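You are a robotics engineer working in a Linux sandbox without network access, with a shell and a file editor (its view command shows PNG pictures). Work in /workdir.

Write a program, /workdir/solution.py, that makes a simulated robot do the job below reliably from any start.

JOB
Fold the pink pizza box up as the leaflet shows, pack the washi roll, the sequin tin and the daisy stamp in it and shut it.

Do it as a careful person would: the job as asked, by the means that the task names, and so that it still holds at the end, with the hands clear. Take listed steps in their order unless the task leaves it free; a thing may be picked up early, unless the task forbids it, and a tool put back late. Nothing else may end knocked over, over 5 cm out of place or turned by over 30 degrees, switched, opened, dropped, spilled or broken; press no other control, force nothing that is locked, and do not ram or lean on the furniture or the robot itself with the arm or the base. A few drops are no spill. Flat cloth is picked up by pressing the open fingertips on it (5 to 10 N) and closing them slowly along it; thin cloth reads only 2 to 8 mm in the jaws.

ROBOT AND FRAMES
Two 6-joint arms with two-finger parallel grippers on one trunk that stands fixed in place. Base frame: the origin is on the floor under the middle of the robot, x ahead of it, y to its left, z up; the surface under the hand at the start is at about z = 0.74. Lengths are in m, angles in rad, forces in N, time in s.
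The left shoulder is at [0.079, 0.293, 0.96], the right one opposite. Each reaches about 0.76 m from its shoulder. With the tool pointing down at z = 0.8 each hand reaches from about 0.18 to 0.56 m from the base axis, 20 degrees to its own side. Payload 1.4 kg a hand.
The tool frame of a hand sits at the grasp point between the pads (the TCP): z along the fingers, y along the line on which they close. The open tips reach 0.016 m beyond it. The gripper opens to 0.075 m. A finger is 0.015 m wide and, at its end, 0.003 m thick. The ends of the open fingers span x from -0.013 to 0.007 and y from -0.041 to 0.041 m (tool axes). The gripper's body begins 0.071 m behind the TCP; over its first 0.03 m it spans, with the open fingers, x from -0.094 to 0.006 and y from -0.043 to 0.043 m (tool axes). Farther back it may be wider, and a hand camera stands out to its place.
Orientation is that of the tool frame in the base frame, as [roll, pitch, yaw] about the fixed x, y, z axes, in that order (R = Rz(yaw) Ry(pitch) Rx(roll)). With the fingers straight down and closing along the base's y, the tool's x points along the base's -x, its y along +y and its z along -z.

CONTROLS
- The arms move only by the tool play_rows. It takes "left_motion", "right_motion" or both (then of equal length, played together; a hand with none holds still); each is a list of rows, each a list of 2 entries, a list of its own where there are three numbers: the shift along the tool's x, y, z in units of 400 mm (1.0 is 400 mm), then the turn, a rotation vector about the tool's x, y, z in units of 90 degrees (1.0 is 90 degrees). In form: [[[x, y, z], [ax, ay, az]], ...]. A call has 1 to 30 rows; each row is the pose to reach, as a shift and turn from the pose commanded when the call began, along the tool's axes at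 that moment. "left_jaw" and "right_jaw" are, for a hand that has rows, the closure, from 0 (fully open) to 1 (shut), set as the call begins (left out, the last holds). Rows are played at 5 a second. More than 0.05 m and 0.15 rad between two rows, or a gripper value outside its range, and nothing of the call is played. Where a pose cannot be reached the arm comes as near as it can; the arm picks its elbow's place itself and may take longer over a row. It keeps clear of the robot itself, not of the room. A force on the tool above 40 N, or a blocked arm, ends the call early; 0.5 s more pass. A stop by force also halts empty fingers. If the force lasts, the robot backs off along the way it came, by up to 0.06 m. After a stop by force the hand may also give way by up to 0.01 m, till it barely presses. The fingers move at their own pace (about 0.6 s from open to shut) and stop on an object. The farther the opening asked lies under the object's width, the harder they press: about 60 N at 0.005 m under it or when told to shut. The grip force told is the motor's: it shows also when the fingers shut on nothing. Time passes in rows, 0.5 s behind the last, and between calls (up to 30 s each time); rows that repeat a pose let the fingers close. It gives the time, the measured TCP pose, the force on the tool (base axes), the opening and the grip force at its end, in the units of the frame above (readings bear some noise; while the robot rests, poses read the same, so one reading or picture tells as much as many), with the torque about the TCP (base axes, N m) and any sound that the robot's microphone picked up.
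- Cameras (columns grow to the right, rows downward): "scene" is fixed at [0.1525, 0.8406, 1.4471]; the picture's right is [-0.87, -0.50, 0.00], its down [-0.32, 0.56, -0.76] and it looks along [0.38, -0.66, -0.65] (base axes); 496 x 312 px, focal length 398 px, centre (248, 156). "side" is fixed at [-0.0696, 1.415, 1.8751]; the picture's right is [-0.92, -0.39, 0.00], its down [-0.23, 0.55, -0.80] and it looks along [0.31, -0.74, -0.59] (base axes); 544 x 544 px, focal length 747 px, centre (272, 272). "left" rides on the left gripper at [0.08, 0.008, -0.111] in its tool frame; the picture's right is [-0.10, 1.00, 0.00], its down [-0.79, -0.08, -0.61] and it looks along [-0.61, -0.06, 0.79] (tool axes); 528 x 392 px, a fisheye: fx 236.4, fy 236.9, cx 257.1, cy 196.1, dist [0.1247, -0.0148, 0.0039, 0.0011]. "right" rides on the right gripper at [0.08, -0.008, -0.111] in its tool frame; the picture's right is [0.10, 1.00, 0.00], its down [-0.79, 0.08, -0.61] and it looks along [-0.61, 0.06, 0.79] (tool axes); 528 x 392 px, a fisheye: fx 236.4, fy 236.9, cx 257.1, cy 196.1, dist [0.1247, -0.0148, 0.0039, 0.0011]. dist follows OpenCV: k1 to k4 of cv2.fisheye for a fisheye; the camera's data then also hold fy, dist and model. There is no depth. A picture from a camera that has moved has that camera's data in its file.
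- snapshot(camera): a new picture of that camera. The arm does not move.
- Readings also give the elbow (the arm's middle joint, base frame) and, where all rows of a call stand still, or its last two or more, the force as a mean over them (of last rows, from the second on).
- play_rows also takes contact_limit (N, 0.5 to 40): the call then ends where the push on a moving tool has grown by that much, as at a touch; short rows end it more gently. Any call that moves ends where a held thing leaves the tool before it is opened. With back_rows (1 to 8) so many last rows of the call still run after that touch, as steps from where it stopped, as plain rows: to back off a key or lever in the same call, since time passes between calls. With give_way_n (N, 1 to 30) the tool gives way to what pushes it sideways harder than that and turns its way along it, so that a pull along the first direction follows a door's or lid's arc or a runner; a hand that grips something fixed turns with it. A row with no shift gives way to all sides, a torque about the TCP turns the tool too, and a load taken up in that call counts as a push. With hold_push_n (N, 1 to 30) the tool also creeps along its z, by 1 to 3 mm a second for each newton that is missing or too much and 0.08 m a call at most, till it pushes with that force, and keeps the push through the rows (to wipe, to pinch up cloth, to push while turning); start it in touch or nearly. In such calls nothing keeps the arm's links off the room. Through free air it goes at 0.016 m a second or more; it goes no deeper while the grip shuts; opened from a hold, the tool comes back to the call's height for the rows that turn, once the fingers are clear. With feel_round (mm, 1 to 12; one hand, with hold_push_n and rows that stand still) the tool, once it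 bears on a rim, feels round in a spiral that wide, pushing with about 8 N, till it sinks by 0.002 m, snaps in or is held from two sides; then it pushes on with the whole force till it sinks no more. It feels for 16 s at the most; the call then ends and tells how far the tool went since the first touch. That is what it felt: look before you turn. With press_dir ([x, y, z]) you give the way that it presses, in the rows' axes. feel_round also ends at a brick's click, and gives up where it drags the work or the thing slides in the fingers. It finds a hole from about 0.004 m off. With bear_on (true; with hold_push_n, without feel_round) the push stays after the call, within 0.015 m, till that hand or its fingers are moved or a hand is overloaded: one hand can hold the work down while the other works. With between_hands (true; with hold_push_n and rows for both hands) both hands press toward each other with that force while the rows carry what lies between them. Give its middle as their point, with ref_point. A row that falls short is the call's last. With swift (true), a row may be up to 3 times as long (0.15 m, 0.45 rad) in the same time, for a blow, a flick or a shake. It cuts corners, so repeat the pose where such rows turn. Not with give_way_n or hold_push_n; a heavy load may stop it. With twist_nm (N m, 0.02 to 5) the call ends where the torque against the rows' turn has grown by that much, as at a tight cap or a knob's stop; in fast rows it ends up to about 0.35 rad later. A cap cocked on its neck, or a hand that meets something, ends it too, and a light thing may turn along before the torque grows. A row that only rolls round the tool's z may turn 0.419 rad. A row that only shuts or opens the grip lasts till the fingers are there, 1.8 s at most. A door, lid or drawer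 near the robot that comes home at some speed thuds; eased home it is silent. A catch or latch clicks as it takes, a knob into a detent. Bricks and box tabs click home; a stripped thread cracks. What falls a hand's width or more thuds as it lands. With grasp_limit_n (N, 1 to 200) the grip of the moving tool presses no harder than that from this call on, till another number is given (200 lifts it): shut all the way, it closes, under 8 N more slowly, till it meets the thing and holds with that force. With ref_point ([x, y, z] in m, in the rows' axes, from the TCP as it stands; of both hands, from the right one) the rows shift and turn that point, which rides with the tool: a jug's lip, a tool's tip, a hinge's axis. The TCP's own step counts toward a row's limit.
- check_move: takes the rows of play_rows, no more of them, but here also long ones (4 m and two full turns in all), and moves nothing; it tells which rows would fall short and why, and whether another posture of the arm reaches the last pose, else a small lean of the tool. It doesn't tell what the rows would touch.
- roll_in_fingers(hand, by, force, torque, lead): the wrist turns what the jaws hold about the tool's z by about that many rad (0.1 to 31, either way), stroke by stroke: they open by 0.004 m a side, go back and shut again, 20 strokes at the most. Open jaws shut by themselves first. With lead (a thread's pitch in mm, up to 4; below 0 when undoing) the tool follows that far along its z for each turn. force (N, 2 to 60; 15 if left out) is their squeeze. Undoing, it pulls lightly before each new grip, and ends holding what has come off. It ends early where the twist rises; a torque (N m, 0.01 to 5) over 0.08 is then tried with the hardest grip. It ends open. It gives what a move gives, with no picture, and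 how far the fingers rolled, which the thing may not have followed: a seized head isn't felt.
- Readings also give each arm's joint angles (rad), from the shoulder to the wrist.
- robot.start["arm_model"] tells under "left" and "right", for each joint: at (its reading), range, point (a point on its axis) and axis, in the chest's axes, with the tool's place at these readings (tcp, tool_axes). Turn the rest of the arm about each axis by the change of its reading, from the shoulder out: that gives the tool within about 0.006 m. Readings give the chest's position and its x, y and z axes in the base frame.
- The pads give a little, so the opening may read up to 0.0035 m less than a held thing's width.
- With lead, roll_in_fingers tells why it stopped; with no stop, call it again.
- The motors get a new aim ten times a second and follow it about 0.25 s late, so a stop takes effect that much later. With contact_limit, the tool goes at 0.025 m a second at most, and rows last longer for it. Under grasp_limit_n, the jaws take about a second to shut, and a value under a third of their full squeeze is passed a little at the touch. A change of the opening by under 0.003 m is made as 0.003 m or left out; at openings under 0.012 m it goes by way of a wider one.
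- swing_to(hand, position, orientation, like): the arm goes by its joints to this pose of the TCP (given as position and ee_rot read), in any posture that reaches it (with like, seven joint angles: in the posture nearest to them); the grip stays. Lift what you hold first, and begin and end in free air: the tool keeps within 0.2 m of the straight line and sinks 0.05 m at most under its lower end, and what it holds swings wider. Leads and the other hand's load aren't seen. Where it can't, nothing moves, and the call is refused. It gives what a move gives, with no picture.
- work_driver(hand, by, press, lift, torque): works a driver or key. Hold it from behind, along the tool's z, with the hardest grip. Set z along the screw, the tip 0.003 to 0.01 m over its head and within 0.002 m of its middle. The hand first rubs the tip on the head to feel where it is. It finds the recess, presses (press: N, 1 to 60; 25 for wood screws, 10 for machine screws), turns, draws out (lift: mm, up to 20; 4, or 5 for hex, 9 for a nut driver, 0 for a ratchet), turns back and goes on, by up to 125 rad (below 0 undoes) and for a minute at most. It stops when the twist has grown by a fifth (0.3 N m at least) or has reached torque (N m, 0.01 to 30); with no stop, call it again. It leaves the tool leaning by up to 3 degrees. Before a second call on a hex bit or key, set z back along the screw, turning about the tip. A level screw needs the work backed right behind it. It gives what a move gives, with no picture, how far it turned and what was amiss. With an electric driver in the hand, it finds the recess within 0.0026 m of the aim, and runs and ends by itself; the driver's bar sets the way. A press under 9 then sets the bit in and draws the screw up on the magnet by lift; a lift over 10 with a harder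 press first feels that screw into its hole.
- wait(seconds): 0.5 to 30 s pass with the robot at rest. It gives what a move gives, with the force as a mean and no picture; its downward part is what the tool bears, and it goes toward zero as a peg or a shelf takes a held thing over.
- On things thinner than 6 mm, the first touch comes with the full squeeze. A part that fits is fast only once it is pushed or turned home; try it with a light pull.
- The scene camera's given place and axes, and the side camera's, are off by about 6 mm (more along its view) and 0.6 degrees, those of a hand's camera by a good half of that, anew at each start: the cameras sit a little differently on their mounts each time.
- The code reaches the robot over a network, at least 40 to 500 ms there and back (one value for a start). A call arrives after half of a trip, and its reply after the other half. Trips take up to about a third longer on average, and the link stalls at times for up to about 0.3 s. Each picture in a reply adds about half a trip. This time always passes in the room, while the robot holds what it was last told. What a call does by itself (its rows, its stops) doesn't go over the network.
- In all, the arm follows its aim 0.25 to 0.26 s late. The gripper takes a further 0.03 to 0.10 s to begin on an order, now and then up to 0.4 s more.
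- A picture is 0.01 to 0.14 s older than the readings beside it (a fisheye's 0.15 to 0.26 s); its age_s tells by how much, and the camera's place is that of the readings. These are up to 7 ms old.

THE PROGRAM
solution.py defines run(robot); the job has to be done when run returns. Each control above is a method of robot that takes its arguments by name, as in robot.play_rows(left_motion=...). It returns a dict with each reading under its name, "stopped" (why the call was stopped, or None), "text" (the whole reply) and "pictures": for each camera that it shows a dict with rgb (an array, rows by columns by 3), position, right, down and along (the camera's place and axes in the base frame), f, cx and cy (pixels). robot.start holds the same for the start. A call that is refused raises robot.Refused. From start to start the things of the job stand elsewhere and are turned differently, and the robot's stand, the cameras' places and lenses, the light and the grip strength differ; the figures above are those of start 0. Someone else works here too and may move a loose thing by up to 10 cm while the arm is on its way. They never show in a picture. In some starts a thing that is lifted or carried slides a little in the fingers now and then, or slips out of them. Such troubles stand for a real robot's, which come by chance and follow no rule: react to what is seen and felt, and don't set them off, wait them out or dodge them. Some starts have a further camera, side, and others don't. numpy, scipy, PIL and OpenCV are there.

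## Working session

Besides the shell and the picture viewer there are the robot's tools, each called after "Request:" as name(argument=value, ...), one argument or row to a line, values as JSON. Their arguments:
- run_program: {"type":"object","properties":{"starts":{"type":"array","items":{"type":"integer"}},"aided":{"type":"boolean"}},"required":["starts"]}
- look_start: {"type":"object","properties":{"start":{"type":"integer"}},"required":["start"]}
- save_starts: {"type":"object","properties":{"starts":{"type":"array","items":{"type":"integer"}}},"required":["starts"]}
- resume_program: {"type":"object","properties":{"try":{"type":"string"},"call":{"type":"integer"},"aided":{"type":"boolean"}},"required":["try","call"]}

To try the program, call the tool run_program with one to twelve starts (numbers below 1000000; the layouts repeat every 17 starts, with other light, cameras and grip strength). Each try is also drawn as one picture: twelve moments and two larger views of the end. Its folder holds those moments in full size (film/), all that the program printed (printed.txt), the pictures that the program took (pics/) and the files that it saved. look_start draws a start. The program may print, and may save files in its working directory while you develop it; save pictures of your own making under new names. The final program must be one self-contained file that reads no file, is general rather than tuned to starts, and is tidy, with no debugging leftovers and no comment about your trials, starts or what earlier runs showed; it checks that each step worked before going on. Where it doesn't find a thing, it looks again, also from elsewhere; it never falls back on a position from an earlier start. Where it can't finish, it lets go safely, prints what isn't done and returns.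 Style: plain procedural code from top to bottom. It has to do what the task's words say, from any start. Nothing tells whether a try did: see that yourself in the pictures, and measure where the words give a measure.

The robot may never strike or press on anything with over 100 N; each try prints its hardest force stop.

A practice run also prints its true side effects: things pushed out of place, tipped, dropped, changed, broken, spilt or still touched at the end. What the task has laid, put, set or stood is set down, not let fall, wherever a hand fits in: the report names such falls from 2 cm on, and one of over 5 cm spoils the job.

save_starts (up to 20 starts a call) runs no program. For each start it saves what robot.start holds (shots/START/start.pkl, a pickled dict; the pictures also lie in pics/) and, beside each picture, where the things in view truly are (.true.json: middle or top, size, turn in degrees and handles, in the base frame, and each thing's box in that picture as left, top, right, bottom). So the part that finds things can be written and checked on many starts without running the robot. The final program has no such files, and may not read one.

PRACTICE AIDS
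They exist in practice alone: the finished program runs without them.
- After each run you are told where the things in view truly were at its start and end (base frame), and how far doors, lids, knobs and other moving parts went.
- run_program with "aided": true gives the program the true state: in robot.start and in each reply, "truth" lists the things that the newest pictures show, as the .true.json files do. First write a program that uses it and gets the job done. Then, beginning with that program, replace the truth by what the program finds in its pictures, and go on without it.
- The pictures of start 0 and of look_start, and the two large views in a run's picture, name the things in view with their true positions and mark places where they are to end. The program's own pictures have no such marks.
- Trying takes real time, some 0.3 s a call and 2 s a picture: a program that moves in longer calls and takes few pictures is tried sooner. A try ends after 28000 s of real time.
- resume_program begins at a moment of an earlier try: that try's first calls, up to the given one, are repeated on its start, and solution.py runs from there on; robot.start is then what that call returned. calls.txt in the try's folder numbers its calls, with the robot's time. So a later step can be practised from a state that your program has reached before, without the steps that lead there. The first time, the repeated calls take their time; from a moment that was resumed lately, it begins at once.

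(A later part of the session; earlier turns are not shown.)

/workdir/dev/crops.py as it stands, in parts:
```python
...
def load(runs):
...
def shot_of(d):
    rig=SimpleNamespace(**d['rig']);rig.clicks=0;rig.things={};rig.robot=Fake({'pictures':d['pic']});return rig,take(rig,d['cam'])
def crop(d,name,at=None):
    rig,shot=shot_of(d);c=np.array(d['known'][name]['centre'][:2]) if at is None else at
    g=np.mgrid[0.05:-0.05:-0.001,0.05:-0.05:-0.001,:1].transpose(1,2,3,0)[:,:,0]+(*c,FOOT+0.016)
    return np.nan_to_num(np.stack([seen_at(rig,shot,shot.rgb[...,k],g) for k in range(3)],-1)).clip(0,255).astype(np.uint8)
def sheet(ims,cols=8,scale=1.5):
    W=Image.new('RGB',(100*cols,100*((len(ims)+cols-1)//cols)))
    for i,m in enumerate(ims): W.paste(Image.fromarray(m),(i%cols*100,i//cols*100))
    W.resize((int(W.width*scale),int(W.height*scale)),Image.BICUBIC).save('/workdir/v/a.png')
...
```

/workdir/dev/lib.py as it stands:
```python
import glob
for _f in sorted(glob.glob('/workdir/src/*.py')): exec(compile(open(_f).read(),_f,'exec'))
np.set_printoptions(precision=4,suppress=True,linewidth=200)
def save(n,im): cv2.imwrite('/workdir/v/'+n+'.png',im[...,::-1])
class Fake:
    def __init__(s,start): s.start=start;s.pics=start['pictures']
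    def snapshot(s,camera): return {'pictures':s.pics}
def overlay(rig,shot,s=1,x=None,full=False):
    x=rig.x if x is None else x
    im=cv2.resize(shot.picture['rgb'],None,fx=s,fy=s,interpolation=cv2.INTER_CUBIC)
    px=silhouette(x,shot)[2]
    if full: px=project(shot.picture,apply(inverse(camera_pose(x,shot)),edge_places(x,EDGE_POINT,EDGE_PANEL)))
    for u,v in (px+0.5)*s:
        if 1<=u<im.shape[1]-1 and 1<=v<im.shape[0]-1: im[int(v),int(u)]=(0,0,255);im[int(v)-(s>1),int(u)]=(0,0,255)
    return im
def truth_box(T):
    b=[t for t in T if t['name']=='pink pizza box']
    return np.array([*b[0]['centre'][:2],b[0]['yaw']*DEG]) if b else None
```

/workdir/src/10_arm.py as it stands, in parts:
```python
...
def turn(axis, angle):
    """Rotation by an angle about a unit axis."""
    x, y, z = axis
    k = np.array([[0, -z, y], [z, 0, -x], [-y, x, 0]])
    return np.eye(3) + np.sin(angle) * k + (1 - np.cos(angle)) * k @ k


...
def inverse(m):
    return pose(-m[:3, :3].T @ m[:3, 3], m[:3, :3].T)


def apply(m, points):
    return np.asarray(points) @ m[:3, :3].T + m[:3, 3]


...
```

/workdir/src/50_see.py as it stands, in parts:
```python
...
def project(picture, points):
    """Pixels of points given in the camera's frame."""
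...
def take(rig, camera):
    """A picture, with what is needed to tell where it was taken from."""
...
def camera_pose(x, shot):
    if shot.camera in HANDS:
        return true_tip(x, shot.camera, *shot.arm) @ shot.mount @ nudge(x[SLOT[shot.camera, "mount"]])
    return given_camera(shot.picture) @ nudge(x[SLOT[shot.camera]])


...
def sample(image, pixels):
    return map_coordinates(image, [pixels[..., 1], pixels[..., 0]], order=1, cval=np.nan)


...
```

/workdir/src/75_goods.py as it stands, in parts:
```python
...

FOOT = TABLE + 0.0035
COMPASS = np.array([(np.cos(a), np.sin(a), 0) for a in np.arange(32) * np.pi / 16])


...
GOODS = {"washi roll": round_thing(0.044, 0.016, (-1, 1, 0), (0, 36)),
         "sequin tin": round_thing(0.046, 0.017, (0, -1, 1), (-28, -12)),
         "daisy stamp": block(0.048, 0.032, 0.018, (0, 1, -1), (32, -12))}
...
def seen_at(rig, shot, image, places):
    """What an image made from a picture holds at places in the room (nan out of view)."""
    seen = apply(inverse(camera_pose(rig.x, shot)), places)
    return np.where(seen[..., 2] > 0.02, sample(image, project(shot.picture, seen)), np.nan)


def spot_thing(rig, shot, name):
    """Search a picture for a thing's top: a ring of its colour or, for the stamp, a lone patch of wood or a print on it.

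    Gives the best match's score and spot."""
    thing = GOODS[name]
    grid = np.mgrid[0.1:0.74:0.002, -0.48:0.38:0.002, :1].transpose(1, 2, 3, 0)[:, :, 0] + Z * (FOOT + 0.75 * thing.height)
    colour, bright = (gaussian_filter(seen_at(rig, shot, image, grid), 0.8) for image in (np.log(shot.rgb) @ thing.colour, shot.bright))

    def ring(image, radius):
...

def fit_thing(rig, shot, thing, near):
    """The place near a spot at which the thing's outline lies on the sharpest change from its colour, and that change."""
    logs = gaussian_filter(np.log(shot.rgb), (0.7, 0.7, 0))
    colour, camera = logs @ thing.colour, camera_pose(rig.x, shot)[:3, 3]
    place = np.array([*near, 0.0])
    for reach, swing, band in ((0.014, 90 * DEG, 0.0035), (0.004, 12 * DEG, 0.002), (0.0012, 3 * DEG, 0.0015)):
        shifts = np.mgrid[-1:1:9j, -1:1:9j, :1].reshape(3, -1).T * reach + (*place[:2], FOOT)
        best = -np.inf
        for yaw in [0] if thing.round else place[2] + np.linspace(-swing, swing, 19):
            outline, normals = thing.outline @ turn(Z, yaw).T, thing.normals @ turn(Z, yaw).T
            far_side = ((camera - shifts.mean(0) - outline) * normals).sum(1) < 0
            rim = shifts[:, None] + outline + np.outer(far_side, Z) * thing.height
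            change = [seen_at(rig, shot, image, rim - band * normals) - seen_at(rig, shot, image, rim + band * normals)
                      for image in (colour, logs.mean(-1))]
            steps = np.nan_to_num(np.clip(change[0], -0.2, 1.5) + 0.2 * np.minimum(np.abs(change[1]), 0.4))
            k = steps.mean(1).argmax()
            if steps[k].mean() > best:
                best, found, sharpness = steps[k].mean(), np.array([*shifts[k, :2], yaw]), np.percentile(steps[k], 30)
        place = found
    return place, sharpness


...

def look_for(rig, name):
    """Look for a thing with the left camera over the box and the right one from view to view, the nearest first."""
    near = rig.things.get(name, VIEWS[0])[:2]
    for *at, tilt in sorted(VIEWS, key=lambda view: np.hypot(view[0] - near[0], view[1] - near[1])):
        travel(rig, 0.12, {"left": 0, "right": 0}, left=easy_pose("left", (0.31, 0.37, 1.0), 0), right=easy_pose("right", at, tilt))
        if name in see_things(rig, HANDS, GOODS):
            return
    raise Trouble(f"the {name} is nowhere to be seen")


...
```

View /workdir/v/a.png

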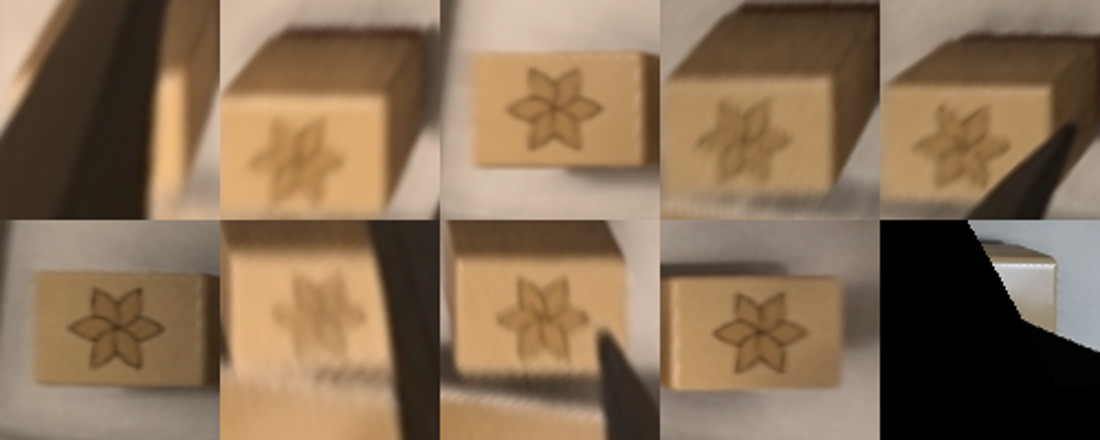

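```bash
cd /workdir && cat > dev/daisy.py <<'E'
import sys,time; sys.path.insert(0,'/workdir/dev')
from crops import *
def match_daisy(rig, shot, middle, reach, cell, yaws):
    steps = np.arange(-reach - 0.028, reach + 0.028, cell)
    grid = np.stack(np.meshgrid(middle[0] + steps, middle[1] + steps, [FOOT + 0.018], indexing="ij"), -1)[:, :, 0]
    pixels = project(shot.picture, apply(inverse(camera_pose(rig.x, shot)), grid))
    bright, wood = (gaussian_filter(np.nan_to_num(sample(image, pixels)), 0.001 / cell) for image in (shot.bright, -shot.pink))
    half = round(0.027 / cell)
    x, y = np.mgrid[-half:half + 1, -half:half + 1] * cell
    best = (0, None)
    for yaw in yaws:
        radius, angle = np.hypot(x, y), np.arctan2(y, x) - yaw
        face = (np.abs(radius * np.cos(angle)) < 0.021) & (np.abs(radius * np.sin(angle)) < 0.0135)
        daisy = gaussian_filter(1.0 * (radius < 0.0075 + 0.006 * np.abs(angle * 6 / np.pi % 2 - 1)), 0.0013 / cell)
        pattern = face * (daisy[face].mean() - daisy) / daisy[face].std()
        mean, square, colour, match = (cv2.filter2D(image.astype(float), -1, kernel / face.sum())
                                       for image, kernel in ((bright, face), (bright ** 2, face), (wood, face), (bright, pattern)))
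        score = match / np.sqrt(np.abs(square - mean ** 2) + FLOOR ** 2) * (colour > 0.08) * (mean > 3.5)
        i, j = np.unravel_index(score.argmax(), score.shape)
        if score[i, j] > best[0]:
            best = (score[i, j], np.array([*grid[i, j, :2], yaw]), match[i,j],colour[i,j],mean[i,j])
    return best
FLOOR=0.03
if __name__=='__main__':
    D=pickle.load(open('dev/goods.pkl','rb'));name='daisy stamp';seen={}
    for d in D:
        key=(d['run'],d['cam'],tuple(np.round(d['rig']['aim'][d['cam']][:3,3],2)),tuple(np.round(d['known'][name]['centre'],2)) if name in d['known'] else 0)
        seen.setdefault(key,d)
    D=list(seen.values())[int(sys.argv[1])::2];out=[];t0=time.time()
    for d in D:
        if name not in d['known']: continue
        rig,shot=shot_of(d);t=d['known'][name]
        c=match_daisy(rig,shot,(0.42,-0.05),0.33,0.002,np.arange(12)*15*DEG)
        f=match_daisy(rig,shot,c[1],0.004,0.0007,c[1][2]+np.arange(-75,76,3)*DEG) if c[1] is not None else c
        g=match_daisy(rig,shot,t['centre'],0.012,0.0007,np.arange(0,180,5)*DEG)
        out.append(dict(run=d['run'],n=d['n'],c=c,f=f,g=g,t=t,hover=d['hover'],cam=d['cam'],now=name in d['now']))
    print(len(out),time.time()-t0);pickle.dump(out,open(f'dev/daisy{sys.argv[1]}.pkl','wb'))
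E
export OMP_NUM_THREADS=1 OPENBLAS_NUM_THREADS=1; python3 dev/daisy.py 0 & python3 dev/daisy.py 1; wait; cat > dev/daisyrep.py <<'E'
import pickle,numpy as np
O=sum([pickle.load(open(f'/workdir/dev/daisy{k}.pkl','rb')) for k in (0,1)],[])
good=[];bad=[];miss=[]
for o in O:
    f=o['f'];t=o['t']
    if f[1] is None: continue
    e=np.linalg.norm(f[1][:2]-t['centre'][:2])*1e3;ey=(f[1][2]*180/np.pi-t['yaw']+90)%180-90
    tag=f"{o['run'][1:3]}.{o['run'][9:]}:{o['n']}{o['cam'][0]}{'H' if o['hover'] else ''}"
    (good if e<18 else bad).append((round(f[0],2),round(o['c'][0],2),round(e),round(ey),round(f[2],2),round(f[3],2),tag))
    if e>=18 and o['g'][0]>0.5: miss.append((round(o['g'][0],2),round(f[0],2),tag))
pr=lambda L:' '.join('/'.join(map(str,x)) for x in L)
print(len(good),len(bad),'score pct',np.percentile([g[0] for g in good],[5,10,25,50,75]))
print('weak',pr(sorted(good)[:12]));print('yaw errs',pr(sorted(good,key=lambda g:-abs(g[3]))[:14]));print('false',pr(sorted(bad)[::-1][:14]));print('missed',pr(sorted(miss)[::-1][:8]))
E
python3 dev/daisyrep.py
```

```text
117 195.29565453529358
117 199.00855493545532
136 98 score pct [0.85 0.86 0.89 0.92 0.94]
weak 0.77/0.74/7/2/0.17/0.37/88.16:388rH 0.8/0.81/3/1/0.09/0.34/80.4:467r 0.82/0.81/5/-1/0.1/0.43/88.16:402l 0.83/0.78/1/-59/0.15/0.38/92.21:423rH 0.84/0.81/4/-1/0.13/0.41/87.8:410l 0.84/0.82/2/2/0.12/0.37/88.7:411l 0.85/0.79/5/-1/0.1/0.42/88.10:436l 0.85/0.82/3/1/0.15/0.44/87.6:399rH 0.85/0.83/4/-2/0.09/0.37/80.3:409r 0.85/0.83/8/2/0.09/0.25/87.8:348r 0.86/0.82/4/0/0.13/0.41/92.23:399rH 0.86/0.83/3/0/0.11/0.36/80.4:452rH
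yaw errs 0.83/0.78/1/-59/0.15/0.38/92.21:423rH 0.89/0.86/4/-4/0.09/0.37/92.18:388l 0.92/0.9/6/-3/0.11/0.36/80.3:350r 0.9/0.88/6/-3/0.1/0.45/92.27:401r 0.89/0.87/4/-3/0.09/0.37/92.18:425l 0.85/0.83/4/-2/0.09/0.37/80.3:409r 0.94/0.92/5/2/0.13/0.43/80.5:402r 0.92/0.82/10/2/0.11/0.37/87.8:390l 0.92/0.88/4/2/0.13/0.41/88.16:348rH 0.77/0.74/7/2/0.17/0.37/88.16:388rH 0.92/0.88/6/-2/0.1/0.43/92.27:423rH 0.94/0.92/4/2/0.14/0.42/92.31:368r 0.94/0.87/3/2/0.14/0.3/93.24:398rH 0.93/0.87/5/2/0.14/0.3/93.24:419rH
false 0.93/0.91/224/70/0.81/0.12/92.29:407r 0.92/0.9/416/84/0.7/0.12/88.15:438r 0.92/0.9/382/27/0.71/0.15/92.18:426r 0.92/0.9/45/-76/0.8/0.14/88.15:481r 0.91/0.91/55/-12/0.61/0.15/92.27:458r 0.91/0.89/56/-39/0.74/0.12/92.29:447r 0.91/0.89/53/-51/0.72/0.12/87.14:436r 0.91/0.89/52/-40/0.65/0.15/92.18:446r 0.91/0.87/64/-74/0.72/0.11/92.23:414r 0.9/0.88/42/-34/0.24/0.14/80.5:387rH 0.9/0.87/291/-83/0.67/0.08/92.21:403rH 0.9/0.85/29/-3/0.19/0.27/92.27:403rH 0.88/0.85/67/-52/0.69/0.1/88.10:437r 0.87/0.84/61/-38/0.87/0.11/92.33:404r
missed 0.94/0.93/92.29:407r 0.9/0.9/80.5:387rH 0.88/0.91/87.14:436r 0.88/0.9/92.27:403rH 0.87/0.91/92.27:458r 0.87/0.82/87.8:356rH 0.86/0.92/88.15:481r 0.86/0.91/92.23:414r
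```

```bash
cd /workdir && sed -i 's/\* (colour > 0.08) \* (mean > 3.5)/* (colour > 0.16) * (mean > 3.5) * (match < 0.22)/; s/g=match_daisy(rig,shot,t\[.centre.\],0.012,0.0007,np.arange(0,180,5)\*DEG)/g=(0,)/' dev/daisy.py; export OMP_NUM_THREADS=1 OPENBLAS_NUM_THREADS=1; python3 dev/daisy.py 0 & python3 dev/daisy.py 1; wait; python3 dev/daisyrep.py; python3 - <<'E'
import sys; sys.path.insert(0,'/workdir/dev')
from crops import *
D={(d['run'],d['n']):d for d in pickle.load(open('/workdir/dev/goods.pkl','rb'))}
O=sum([pickle.load(open(f'/workdir/dev/daisy{k}.pkl','rb')) for k in (0,1)],[])
O=[o for o in O if o['f'][1] is not None]
bad=sorted([o for o in O if np.linalg.norm(o['f'][1][:2]-o['t']['centre'][:2])>0.018],key=lambda o:-o['f'][0])
ims=[crop(D[o['run'],o['n']],'daisy stamp',o['f'][1][:2]) for o in bad[:15]]+[crop(D['092_start21',423],'daisy stamp')]
ims+=[crop(D[o['run'],o['n']],'daisy stamp') for o in bad if o['now'] and o['t']['centre'][2]<0.76][:40]
sheet(ims,8,1.4)
E
```

```text
117 133.86542987823486
117 137.97008657455444
151 83 score pct [0.825 0.85  0.89  0.92  0.94 ]
weak 0.74/0.73/7/3/0.16/0.38/80.3:394rH 0.76/0.73/6/2/0.15/0.43/92.33:389rH 0.77/0.74/7/2/0.17/0.37/88.16:388rH 0.8/0.79/6/0/0.13/0.39/80.3:372rH 0.8/0.81/3/1/0.09/0.34/80.4:467r 0.81/0.79/12/0/0.15/0.39/88.13:385rH 0.82/0.7/5/-2/0.08/0.33/80.4:432rH 0.82/0.81/5/-1/0.1/0.43/88.16:402l 0.83/0.78/1/-59/0.15/0.38/92.21:423rH 0.83/0.8/5/-1/0.09/0.32/88.10:437r 0.84/0.81/4/-1/0.13/0.41/87.8:410l 0.84/0.82/2/2/0.12/0.37/88.7:411l
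yaw errs 0.83/0.78/1/-59/0.15/0.38/92.21:423rH 0.89/0.86/4/-4/0.09/0.37/92.18:388l 0.92/0.9/6/-3/0.11/0.36/80.3:350r 0.74/0.73/7/3/0.16/0.38/80.3:394rH 0.9/0.88/6/-3/0.1/0.45/92.27:401r 0.89/0.87/4/-3/0.09/0.37/92.18:425l 0.85/0.83/4/-2/0.09/0.37/80.3:409r 0.82/0.7/5/-2/0.08/0.33/80.4:432rH 0.94/0.92/5/2/0.13/0.43/80.5:402r 0.92/0.82/10/2/0.11/0.37/87.8:390l 0.92/0.88/4/2/0.13/0.41/88.16:348rH 0.77/0.74/7/2/0.17/0.37/88.16:388rH 0.92/0.88/6/-2/0.1/0.43/92.27:423rH 0.94/0.9/2/-2/0.12/0.44/92.29:407r
false 0.91/0.78/245/42/0.22/0.31/87.6:359rH 0.9/0.85/29/-3/0.19/0.27/92.27:403rH 0.9/0.76/68/-24/0.18/0.2/87.6:356l 0.87/0.81/247/42/0.17/0.28/92.23:359rH 0.86/0.86/305/23/0.16/0.29/92.25:367rH 0.85/0.84/304/32/0.11/0.22/87.8:376rH 0.84/0.74/260/35/0.16/0.31/88.15:421r 0.83/0.82/302/32/0.16/0.3/92.25:347rH 0.83/0.81/431/-66/0.12/0.2/88.7:348rH 0.83/0.81/262/36/0.22/0.31/87.6:379rH 0.83/0.77/225/-54/0.16/0.23/92.32:412rH 0.82/0.81/293/38/0.09/0.2/87.8:356rH 0.82/0.81/256/36/0.15/0.27/92.23:379rH 0.82/0.8/451/-66/0.09/0.19/88.7:368rH
missed 
```

View /workdir/v/a.png

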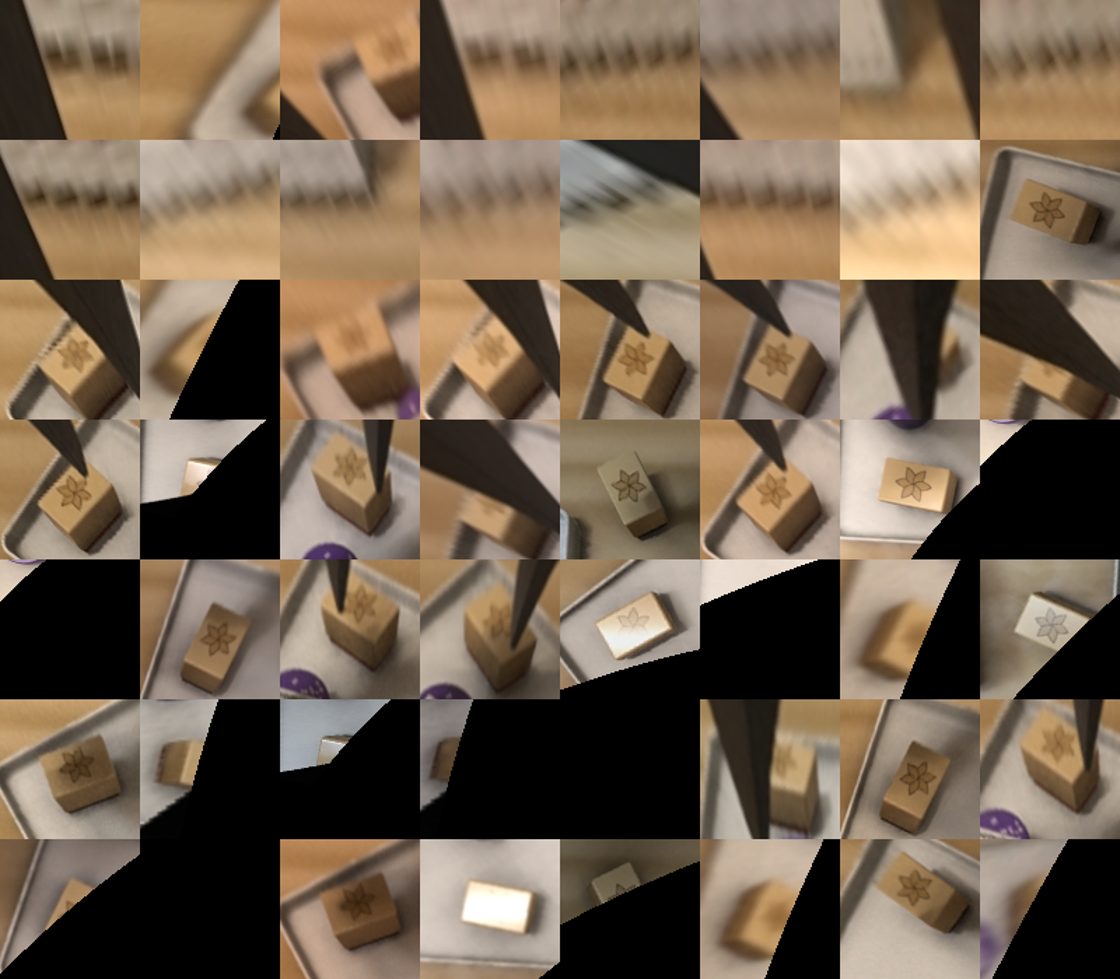

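```bash
cd /workdir && cp -r src old/src_093 && python3 - <<'E'
s=open('/workdir/src/75_goods.py').read()
a=s.index('def spot_thing');b=s.index('def look_for')
s=s[:a]+'''def from_above(rig, shot, thing):
    """A grid of places at the height of a thing's top, and the picture's colour and brightness where it sees them steeply."""
    grid = np.mgrid[0.1:0.74:GRID, -0.48:0.38:GRID, :1].transpose(1, 2, 3, 0)[:, :, 0] + Z * (FOOT + thing.height)
    away = grid - camera_pose(rig.x, shot)[:3, 3]
    steep = np.hypot(away[..., 0], away[..., 1]) < -1.7 * away[..., 2]
    images = np.log(shot.rgb) @ thing.colour, shot.bright
    return grid, *(np.where(steep, gaussian_filter(seen_at(rig, shot, image, grid), 0.6), np.nan) for image in images)


def spot_ring(rig, shot, thing):
    """Where a picture shows a ring of a round thing's colour, or None."""
    grid, colour, bright = from_above(rig, shot, thing)

    def ring(image, radius):
        return np.array([np.roll(image, shift, (0, 1)) for shift in np.round(COMPASS[::4, :2] * radius / GRID).astype(int)])

    inside = np.sort([*ring(colour, 0.016), *ring(colour, 0.019)], 0)
    around = np.sort(ring(colour, 0.036), 0)[4]
    score = np.nan_to_num(np.minimum(inside[4], inside.mean(0) - around) * (ring(bright, 0.016).mean(0) > 3.3))
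    return grid[np.unravel_index(score.argmax(), score.shape)][:2] if score.max() > 0.18 else None


def spot_daisy(rig, shot, thing):
    """Where a picture shows a dark daisy on evenly coloured wood, or None."""
    grid, colour, bright = map(np.nan_to_num, from_above(rig, shot, thing))
    x, y = np.mgrid[-13:14, -13:14] * GRID
    score = np.zeros(bright.shape)
    for yaw in np.arange(12) * 15 * DEG:
        radius, angle = np.hypot(x, y), np.arctan2(y, x) - yaw
        along, across = radius * np.cos(angle), radius * np.sin(angle)
        face = (np.abs(along) < 0.021) & (np.abs(across) < 0.0135)
        daisy = gaussian_filter(1.0 * (radius < 0.0075 + 0.006 * np.abs(angle * 6 / np.pi % 2 - 1)), 0.65)

        def mean(image, weights=1):
            return cv2.filter2D(image, -1, face * weights / face.sum())

        match, *shading = (mean(bright, (k - k[face].mean()) / k[face].std()) for k in (-daisy, along, across))
        variance = mean(bright ** 2) - mean(bright) ** 2 - 0.8 * np.square(shading).sum(0)
        wood = (mean(colour) > 0.16) & (mean(colour ** 2) - mean(colour) ** 2 < 0.1 ** 2) & (mean(bright) > 3.5) & (match < 0.22)
        score = np.maximum(score, wood * match / np.sqrt(np.abs(variance) + 0.03 ** 2))
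    return grid[np.unravel_index(score.argmax(), score.shape)][:2] if score.max() > 0.75 else None


def fit_thing(rig, shot, thing, near, doubt):
    """The place near a spot at which the thing's outline lies on the sharpest change from its colour, and that change."""
    logs = gaussian_filter(np.log(shot.rgb), (0.7, 0.7, 0))
    camera = camera_pose(rig.x, shot)
    colour, bright = logs @ thing.colour, logs.mean(-1)
    place = np.array([*near, 0.0])
    for reach, swing, band in ((doubt, 90 * DEG, 0.0035), (0.3 * doubt, 12 * DEG, 0.002), (0.001, 3 * DEG, 0.0015)):
        shifts = np.mgrid[-1:1:9j, -1:1:9j, :1].reshape(3, -1).T * reach + (*place[:2], FOOT)
        best = -np.inf
        for yaw in [0] if thing.round else place[2] + np.linspace(-swing, swing, 19):
            outline, normals = thing.outline @ turn(Z, yaw).T, thing.normals @ turn(Z, yaw).T
            far_side = ((camera[:3, 3] - shifts.mean(0) - outline) * normals).sum(1) < 0
            rim = shifts[:, None] + outline + np.outer(far_side, Z) * thing.height
            inner, outer = (project(shot.picture, apply(inverse(camera), rim + side * band * normals)) for side in (-1, 1))
            change = [sample(image, inner) - sample(image, outer) for image in (colour, bright)]
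            steps = np.nan_to_num(np.clip(change[0], -0.2, 1.5) + 0.2 * np.minimum(np.abs(change[1]), 0.4))
            k = steps.mean(1).argmax()
            if steps[k].mean() > best:
                best, found, sharpness = steps[k].mean(), np.array([*shifts[k, :2], yaw]), np.percentile(steps[k], 30)
        place = found
    return place, sharpness


def see_things(rig, cameras, names):
    """Note the places of things that show in new pictures, each from its best view. Gives their names."""
    shots, seen = [take(rig, camera) for camera in cameras], []
    for name in names:
        thing, sightings = GOODS[name], []
        for shot in shots:
            near = (spot_ring if thing.round else spot_daisy)(rig, shot, thing)
            guesses = [] if near is None else [(near, 0.014 if thing.round else 0.002, -1)]
            if name in rig.things and (near is None or np.linalg.norm(near - rig.things[name][:2]) > 0.012):
                guesses.append((rig.things[name][:2], 0.014, 0.06))
            for guess, doubt, least in guesses:
                place, sharpness = fit_thing(rig, shot, thing, guess, doubt)
                if sharpness > least:
                    sightings.append(((sharpness + 0.02) / (0.1 + np.linalg.norm(guess - camera_pose(rig.x, shot)[:2, 3])), place))
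        if sightings:
            rig.things[name] = max(sightings, key=lambda sighting: sighting[0])[1]
            seen.append(name)
    return seen


'''+s[b:]
s=s.replace('FOOT = TABLE + 0.0035\n','FOOT = TABLE + 0.0035\nGRID = 0.002\n')
open('/workdir/src/75_goods.py','w').write(s)
E
cat > dev/goodseval.py <<'E'
import sys,time,inspect; sys.path.insert(0,'/workdir/dev')
from crops import *
import lib,re
# scores are exposed by rewriting the last line
src=open('/workdir/src/75_goods.py').read();src=re.sub(r'\[:2\] if score.max\(\) > [0-9.]+ else None','[:2], score.max()',src);ns=dict(vars(lib));exec(src,ns)
if sys.argv[1] in '01':
    D=pickle.load(open('/workdir/dev/goods.pkl','rb'));out=[];t0=time.time()
    for name in [n for n in GOODS if n[:2] in sys.argv[2]]:
        seen={};thing=GOODS[name]
        for d in D:
            if name in d['known'] and d['known'][name]['centre'][2]<0.77: seen.setdefault((d['run'],d['cam'],tuple(np.round(d['rig']['aim'][d['cam']][:3,3],2)),tuple(np.round(d['known'][name]['centre'],2))),d)
        for d in list(seen.values())[int(sys.argv[1])::2]:
            rig,shot=shot_of(d);near,s=ns['spot_ring' if thing.round else 'spot_daisy'](rig,shot,thing)
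            p,f=fit_thing(rig,shot,thing,near,0.014 if thing.round else 0.002)
            out.append(dict(name=name,run=d['run'],n=d['n'],s=s,p=p,f=f,t=d['known'][name],hover=d['hover'],cam=d['cam'],now=name in d['now']))
    print(len(out),time.time()-t0);pickle.dump(out,open(f'/workdir/dev/ge{sys.argv[1]}.pkl','wb'))
else:
    O=sum([pickle.load(open(f'/workdir/dev/ge{k}.pkl','rb')) for k in (0,1)],[])
    for name in sorted({o['name'] for o in O}):
        good=[];bad=[]
        for o in O:
            if o['name']!=name: continue
            t=o['t'];e=np.linalg.norm(o['p'][:2]-t['centre'][:2])*1e3;ey=0 if GOODS[name].round else (o['p'][2]/DEG-t['yaw']+90)%180-90
            tag=f"{o['run'][1:3]}.{o['run'][9:]}:{o['n']}{o['cam'][0]}{'H' if o['hover'] else ''}"
            (good if e<18 else bad).append((round(o['s'],2),round(o['f'],2),round(e),round(ey),tag))
        pr=lambda L:' '.join('/'.join(map(str,x)) for x in L)
        print(name,len(good),len(bad),'score pct',np.percentile([g[0] for g in good],[5,10,25,50,75]).round(2),'err',np.percentile([g[2] for g in good],[50,90]))
        print(' weak',pr(sorted(good)[:8]));print(' false',pr(sorted(bad)[::-1][:8]))
        if not GOODS[name].round: print(' yaw',pr(sorted([g for g in good if g[0]>0.7],key=lambda g:-abs(g[3]))[:10]))
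E
export OMP_NUM_THREADS=1 OPENBLAS_NUM_THREADS=1; python3 dev/goodseval.py 0 wa,se,da & python3 dev/goodseval.py 1 wa,se,da; wait; python3 dev/goodseval.py rep
```

```text
336 204.75420498847961
336 210.39075994491577
daisy stamp 148 86 score pct [0.79 0.84 0.87 0.9  0.92] err [5. 9.]
 weak 0.7/0.14/7/0/92.27:443rH 0.73/0.15/9/-4/87.8:396rH 0.76/0.11/12/1/92.32:432rH 0.78/0.12/5/-1/92.24:368rH 0.78/0.13/4/-1/80.14:419rH 0.78/0.15/6/0/80.5:429rH 0.79/0.09/3/-2/80.14:414rH 0.79/0.21/3/0/88.12:413rH
 false 0.79/0.01/122/-48/92.23:379rH 0.79/0.0/399/-44/88.7:389r 0.78/0.01/198/-49/87.8:351r 0.78/0.0/354/-15/88.15:421r 0.78/0.0/184/24/88.7:392r 0.78/0.0/151/31/92.31:370rH 0.78/0.0/151/-28/80.14:374rH 0.77/0.01/122/-46/87.6:379rH
 yaw 0.86/0.04/3/-42/92.18:388l 0.87/0.04/3/-40/92.18:425l 0.86/0.07/13/-15/92.32:447r 0.83/0.01/4/15/93.24:408rH 0.9/0.07/3/-14/80.1:541r 0.89/0.07/2/-14/87.1:444r 0.93/0.08/10/-13/87.6:414r 0.88/0.0/6/12/93.24:465rH 0.9/0.07/3/-12/87.6:357r 0.87/0.06/7/10/92.27:401r
sequin tin 150 68 score pct [0.23 0.27 0.35 0.39 0.44] err [ 5. 11.]
 weak 0.13/0.2/15/0/88.15:423rH 0.15/0.16/3/0/88.7:392r 0.19/0.2/10/0/87.8:348r 0.22/0.07/8/0/92.33:346l 0.22/0.07/11/0/88.16:362l 0.22/0.14/6/0/80.1:483rH 0.23/0.02/2/0/93.24:402rH 0.23/0.07/10/0/88.16:345l
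 false 0.21/0.02/28/0/80.1:460rH 0.18/0.02/28/0/87.1:389rH 0.1/0.01/103/0/93.24:421rH 0.1/0.0/97/0/93.24:419rH 0.07/0.02/272/0/80.1:457l 0.07/0.02/267/0/87.1:386l 0.07/0.02/29/0/92.18:391rH 0.06/0.02/472/0/80.3:350r
washi roll 136 84 score pct [0.34 0.36 0.39 0.45 0.5 ] err [ 5. 11.]
 weak 0.0/0.04/8/0/88.13:363r 0.25/0.14/9/0/92.27:458r 0.26/0.2/5/0/92.27:418r 0.27/0.09/7/0/80.3:350r 0.32/0.32/5/0/92.25:361l 0.33/0.19/4/0/92.18:406r 0.34/0.2/3/0/88.12:408r 0.34/0.2/3/0/92.23:374r
 false 0.07/0.0/335/0/93.24:402rH 0.04/0.0/366/0/93.24:419rH 0.04/0.0/365/0/92.24:389r 0.04/0.0/363/0/93.24:421rH 0.04/0.0/362/0/92.24:395r 0.04/0.0/359/0/93.24:429rH 0.04/0.0/359/0/93.24:417rH 0.03/0.02/269/0/92.24:368rH
```

```bash
cd /workdir && python3 - <<'E'
import sys; sys.path.insert(0,'/workdir/dev')
from crops import *
D={(d['run'],d['n']):d for d in pickle.load(open('/workdir/dev/goods.pkl','rb'))}
O=sum([pickle.load(open(f'/workdir/dev/ge{k}.pkl','rb')) for k in (0,1)],[])
O=[o for o in O if o['name']=='daisy stamp']
bad=sorted([o for o in O if np.linalg.norm(o['p'][:2]-o['t']['centre'][:2])>0.018],key=lambda o:-o['s'])
good=sorted([o for o in O if np.linalg.norm(o['p'][:2]-o['t']['centre'][:2])<0.018],key=lambda o:o['s'])
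sheet([crop(D[o['run'],o['n']],'daisy stamp',o['p'][:2]) for o in bad[:16]+good[:16]],8,1.3)
E
```

```text
(no output)
```

View /workdir/v/a.png

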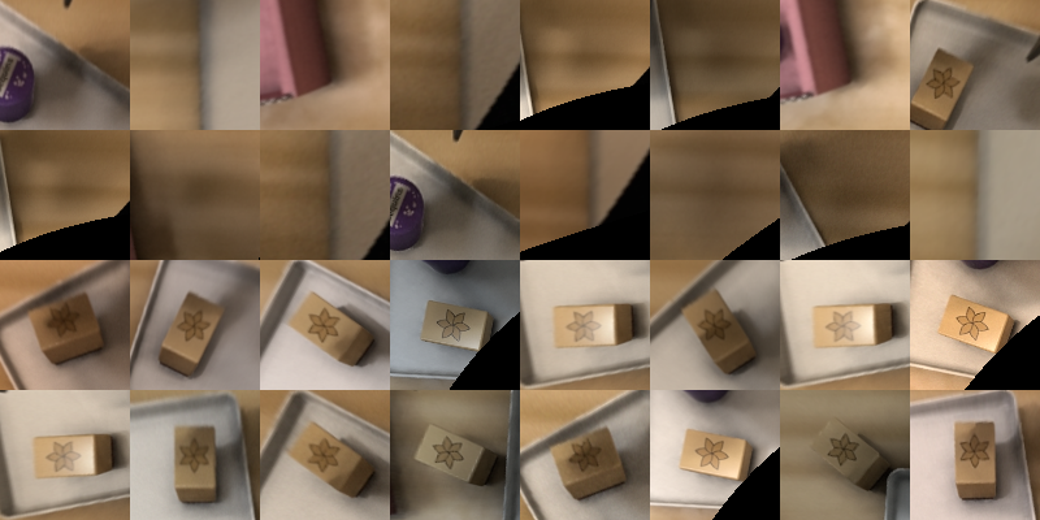

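```bash
cd /workdir && python3 - <<'E'
s=open('/workdir/src/75_goods.py').read()
a=s.index('def from_above');b=s.index('def fit_thing')
s=s[:a]+'''def from_above(rig, shot, thing, middle=(0.42, -0.04), reach=0.4, cell=GRID):
    """A grid of places at the height of a thing's top, and the picture's colour and brightness where it sees them steeply."""
    grid = np.mgrid[-reach:reach:cell, -reach:reach:cell, :1].transpose(1, 2, 3, 0)[:, :, 0] + (*middle, FOOT + thing.height)
    away = grid - camera_pose(rig.x, shot)[:3, 3]
    steep = np.hypot(away[..., 0], away[..., 1]) < -1.7 * away[..., 2]
    images = np.log(shot.rgb) @ thing.colour, shot.bright
    return grid, *(np.where(steep, gaussian_filter(seen_at(rig, shot, image, grid), 0.001 / cell), np.nan) for image in images)


def find_ring(rig, shot, thing):
    """How clearly a picture shows a round thing by a ring of its colour (0 for not at all), and its place."""
    grid, colour, bright = from_above(rig, shot, thing)

    def ring(image, radius):
        return np.array([np.roll(image, shift, (0, 1)) for shift in np.round(COMPASS[::4, :2] * radius / GRID).astype(int)])

    inside = np.sort([*ring(colour, 0.016), *ring(colour, 0.019)], 0)
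    around = np.sort(ring(colour, 0.036), 0)[4]
    score = np.nan_to_num(np.minimum(inside[4], inside.mean(0) - around) * (ring(bright, 0.016).mean(0) > 3.3))
    if score.max() < 0.18:
        return 0, None
    sharpness, place = fit_thing(rig, shot, thing, grid[np.unravel_index(score.argmax(), score.shape)][:2])
    return max(sharpness, 0) + 0.02, place


def match_daisy(view, yaws):
    """The best likeness, in a view from above, to a dark daisy on evenly coloured wood, and its place."""
    grid, colour, bright = map(np.nan_to_num, view)
    cell = grid[1, 0, 0] - grid[0, 0, 0]
    half = round(0.026 / cell)
    x, y = np.mgrid[-half:half + 1, -half:half + 1] * cell
    best = (-1, None)
    for yaw in yaws:
        radius, angle = np.hypot(x, y), np.arctan2(y, x) - yaw
        along, across = radius * np.cos(angle), radius * np.sin(angle)
        face = (np.abs(along) < 0.021) & (np.abs(across) < 0.0135)
        daisy = gaussian_filter(1.0 * (radius < 0.0075 + 0.006 * np.abs(angle * 6 / np.pi % 2 - 1)), 0.0012 / cell)
        patterns, sizes = np.linalg.qr(np.array([face, along, across, along ** 2, -daisy])[:, face].T)
        kernels = np.zeros((5, *face.shape))
        kernels[:, face] = (patterns * np.sign(np.diag(sizes))).T / np.sqrt(face.sum())
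        *shading, match = (cv2.filter2D(bright, -1, kernel) for kernel in kernels)
        square, wood, wood_square = (cv2.filter2D(image, -1, kernels[0]) for image in (bright ** 2, colour, colour ** 2))
        plausible = (wood > 0.16) & (wood_square - wood ** 2 < 0.1 ** 2) & (shading[0] > 3.5) & (match < 0.18)
        score = plausible * match / np.sqrt(np.abs(square - np.square(shading).sum(0)) + 0.025 ** 2)
        if score.max() > best[0]:
            best = (score.max(), np.array([*grid[np.unravel_index(score.argmax(), score.shape)][:2], yaw]))
    return best


def find_daisy(rig, shot, thing):
    """How clearly a picture shows the stamp by the print on its top (0 for not at all), and its place."""
    _, near = match_daisy(from_above(rig, shot, thing), np.arange(0, 180, 15) * DEG)
    likeness, place = match_daisy(from_above(rig, shot, thing, near[:2], 0.032, 0.0008), np.arange(0, 180, 3) * DEG)
    return max(likeness - 0.6, 0), place


'''+s[b:]
s=s.replace('''def fit_thing(rig, shot, thing, near, doubt):
    """The place near a spot at which the thing's outline lies on the sharpest change from its colour, and that change."""''','''def fit_thing(rig, shot, thing, near):
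    """The sharpest change from a thing's colour that its outline can lie on near a spot, and the place for that."""''')
s=s.replace('((doubt, 90 * DEG, 0.0035), (0.3 * doubt, 12 * DEG, 0.002), (0.001, 3 * DEG, 0.0015))','((0.014, 90 * DEG, 0.0035), (0.004, 12 * DEG, 0.002), (0.0012, 3 * DEG, 0.0015))')
s=s.replace('    return place, sharpness\n','    return sharpness, place\n')
a=s.index('def see_things');b=s.index('def look_for')
s=s[:a]+'''def see_things(rig, cameras, names):
    """Note the places of things that show in new pictures, each from its best view. Gives their names.

    A thing whose top doesn't show is still taken as seen if its outline does where it lay before."""
    shots, seen = [take(rig, camera) for camera in cameras], []
    for name in names:
        thing, sightings = GOODS[name], []
        for shot in shots:
            clearness, place = (find_ring if thing.round else find_daisy)(rig, shot, thing)
            if not clearness and name in rig.things:
                sharpness, place = fit_thing(rig, shot, thing, rig.things[name][:2])
                clearness = 0.3 * max(sharpness - 0.06, 0)
            if clearness:
                sightings.append((clearness / (0.1 + np.linalg.norm(place[:2] - camera_pose(rig.x, shot)[:2, 3])), place))
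        if sightings:
            rig.things[name] = max(sightings, key=lambda sighting: sighting[0])[1]
            seen.append(name)
    return seen


'''+s[b:]
open('/workdir/src/75_goods.py','w').write(s)
s=open('/workdir/dev/goodseval.py').read()
s=s.replace("src=re.sub(r'\\[:2\\] if score.max\\(\\) > [0-9.]+ else None','[:2], score.max()',src)","src=src.replace('max(likeness - 0.6, 0)','likeness')")
s=s.replace("""near,s=ns['spot_ring' if thing.round else 'spot_daisy'](rig,shot,thing)
            p,f=fit_thing(rig,shot,thing,near,0.014 if thing.round else 0.002)""","""s,p=ns['find_ring' if thing.round else 'find_daisy'](rig,shot,thing);f=0
            if p is None: p=np.zeros(3)""").replace('g[0]>0.7','g[0]>0.55')
open('/workdir/dev/goodseval.py','w').write(s)
E
export OMP_NUM_THREADS=1 OPENBLAS_NUM_THREADS=1; python3 dev/goodseval.py 0 da & python3 dev/goodseval.py 1 da; wait; python3 dev/goodseval.py rep
```

```text
117 274.11727595329285
117 275.469037771225
daisy stamp 149 85 score pct [0.78 0.82 0.86 0.9  0.91] err [4.  9.2]
 weak 0.69/0/9/39/92.24:368rH 0.71/0/3/-2/80.14:419rH 0.73/0/3/-2/80.14:414rH 0.74/0/3/-3/87.14:421rH 0.75/0/1/2/93.24:429rH 0.76/0/6/2/88.16:388rH 0.76/0/7/-3/80.3:394rH 0.76/0/7/0/80.5:429rH
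 false 0.82/0/244/-32/92.26:379r 0.8/0/277/-10/88.10:437r 0.78/0/93/88/80.14:394rH 0.78/0/92/87/87.14:401rH 0.76/0/164/21/92.24:398r 0.75/0/172/-15/88.7:346r 0.73/0/85/33/92.32:412rH 0.72/0/424/74/92.18:389r
 yaw 0.69/0/9/39/92.24:368rH 0.84/0/3/-7/87.1:386l 0.84/0/5/4/80.5:449r 0.81/0/4/-4/92.18:388l 0.86/0/5/-3/80.3:350r 0.76/0/7/-3/80.3:394rH 0.74/0/3/-3/87.14:421rH 0.85/0/0/3/87.14:436r 0.81/0/4/-3/92.18:425l 0.91/0/2/2/80.14:372r
```

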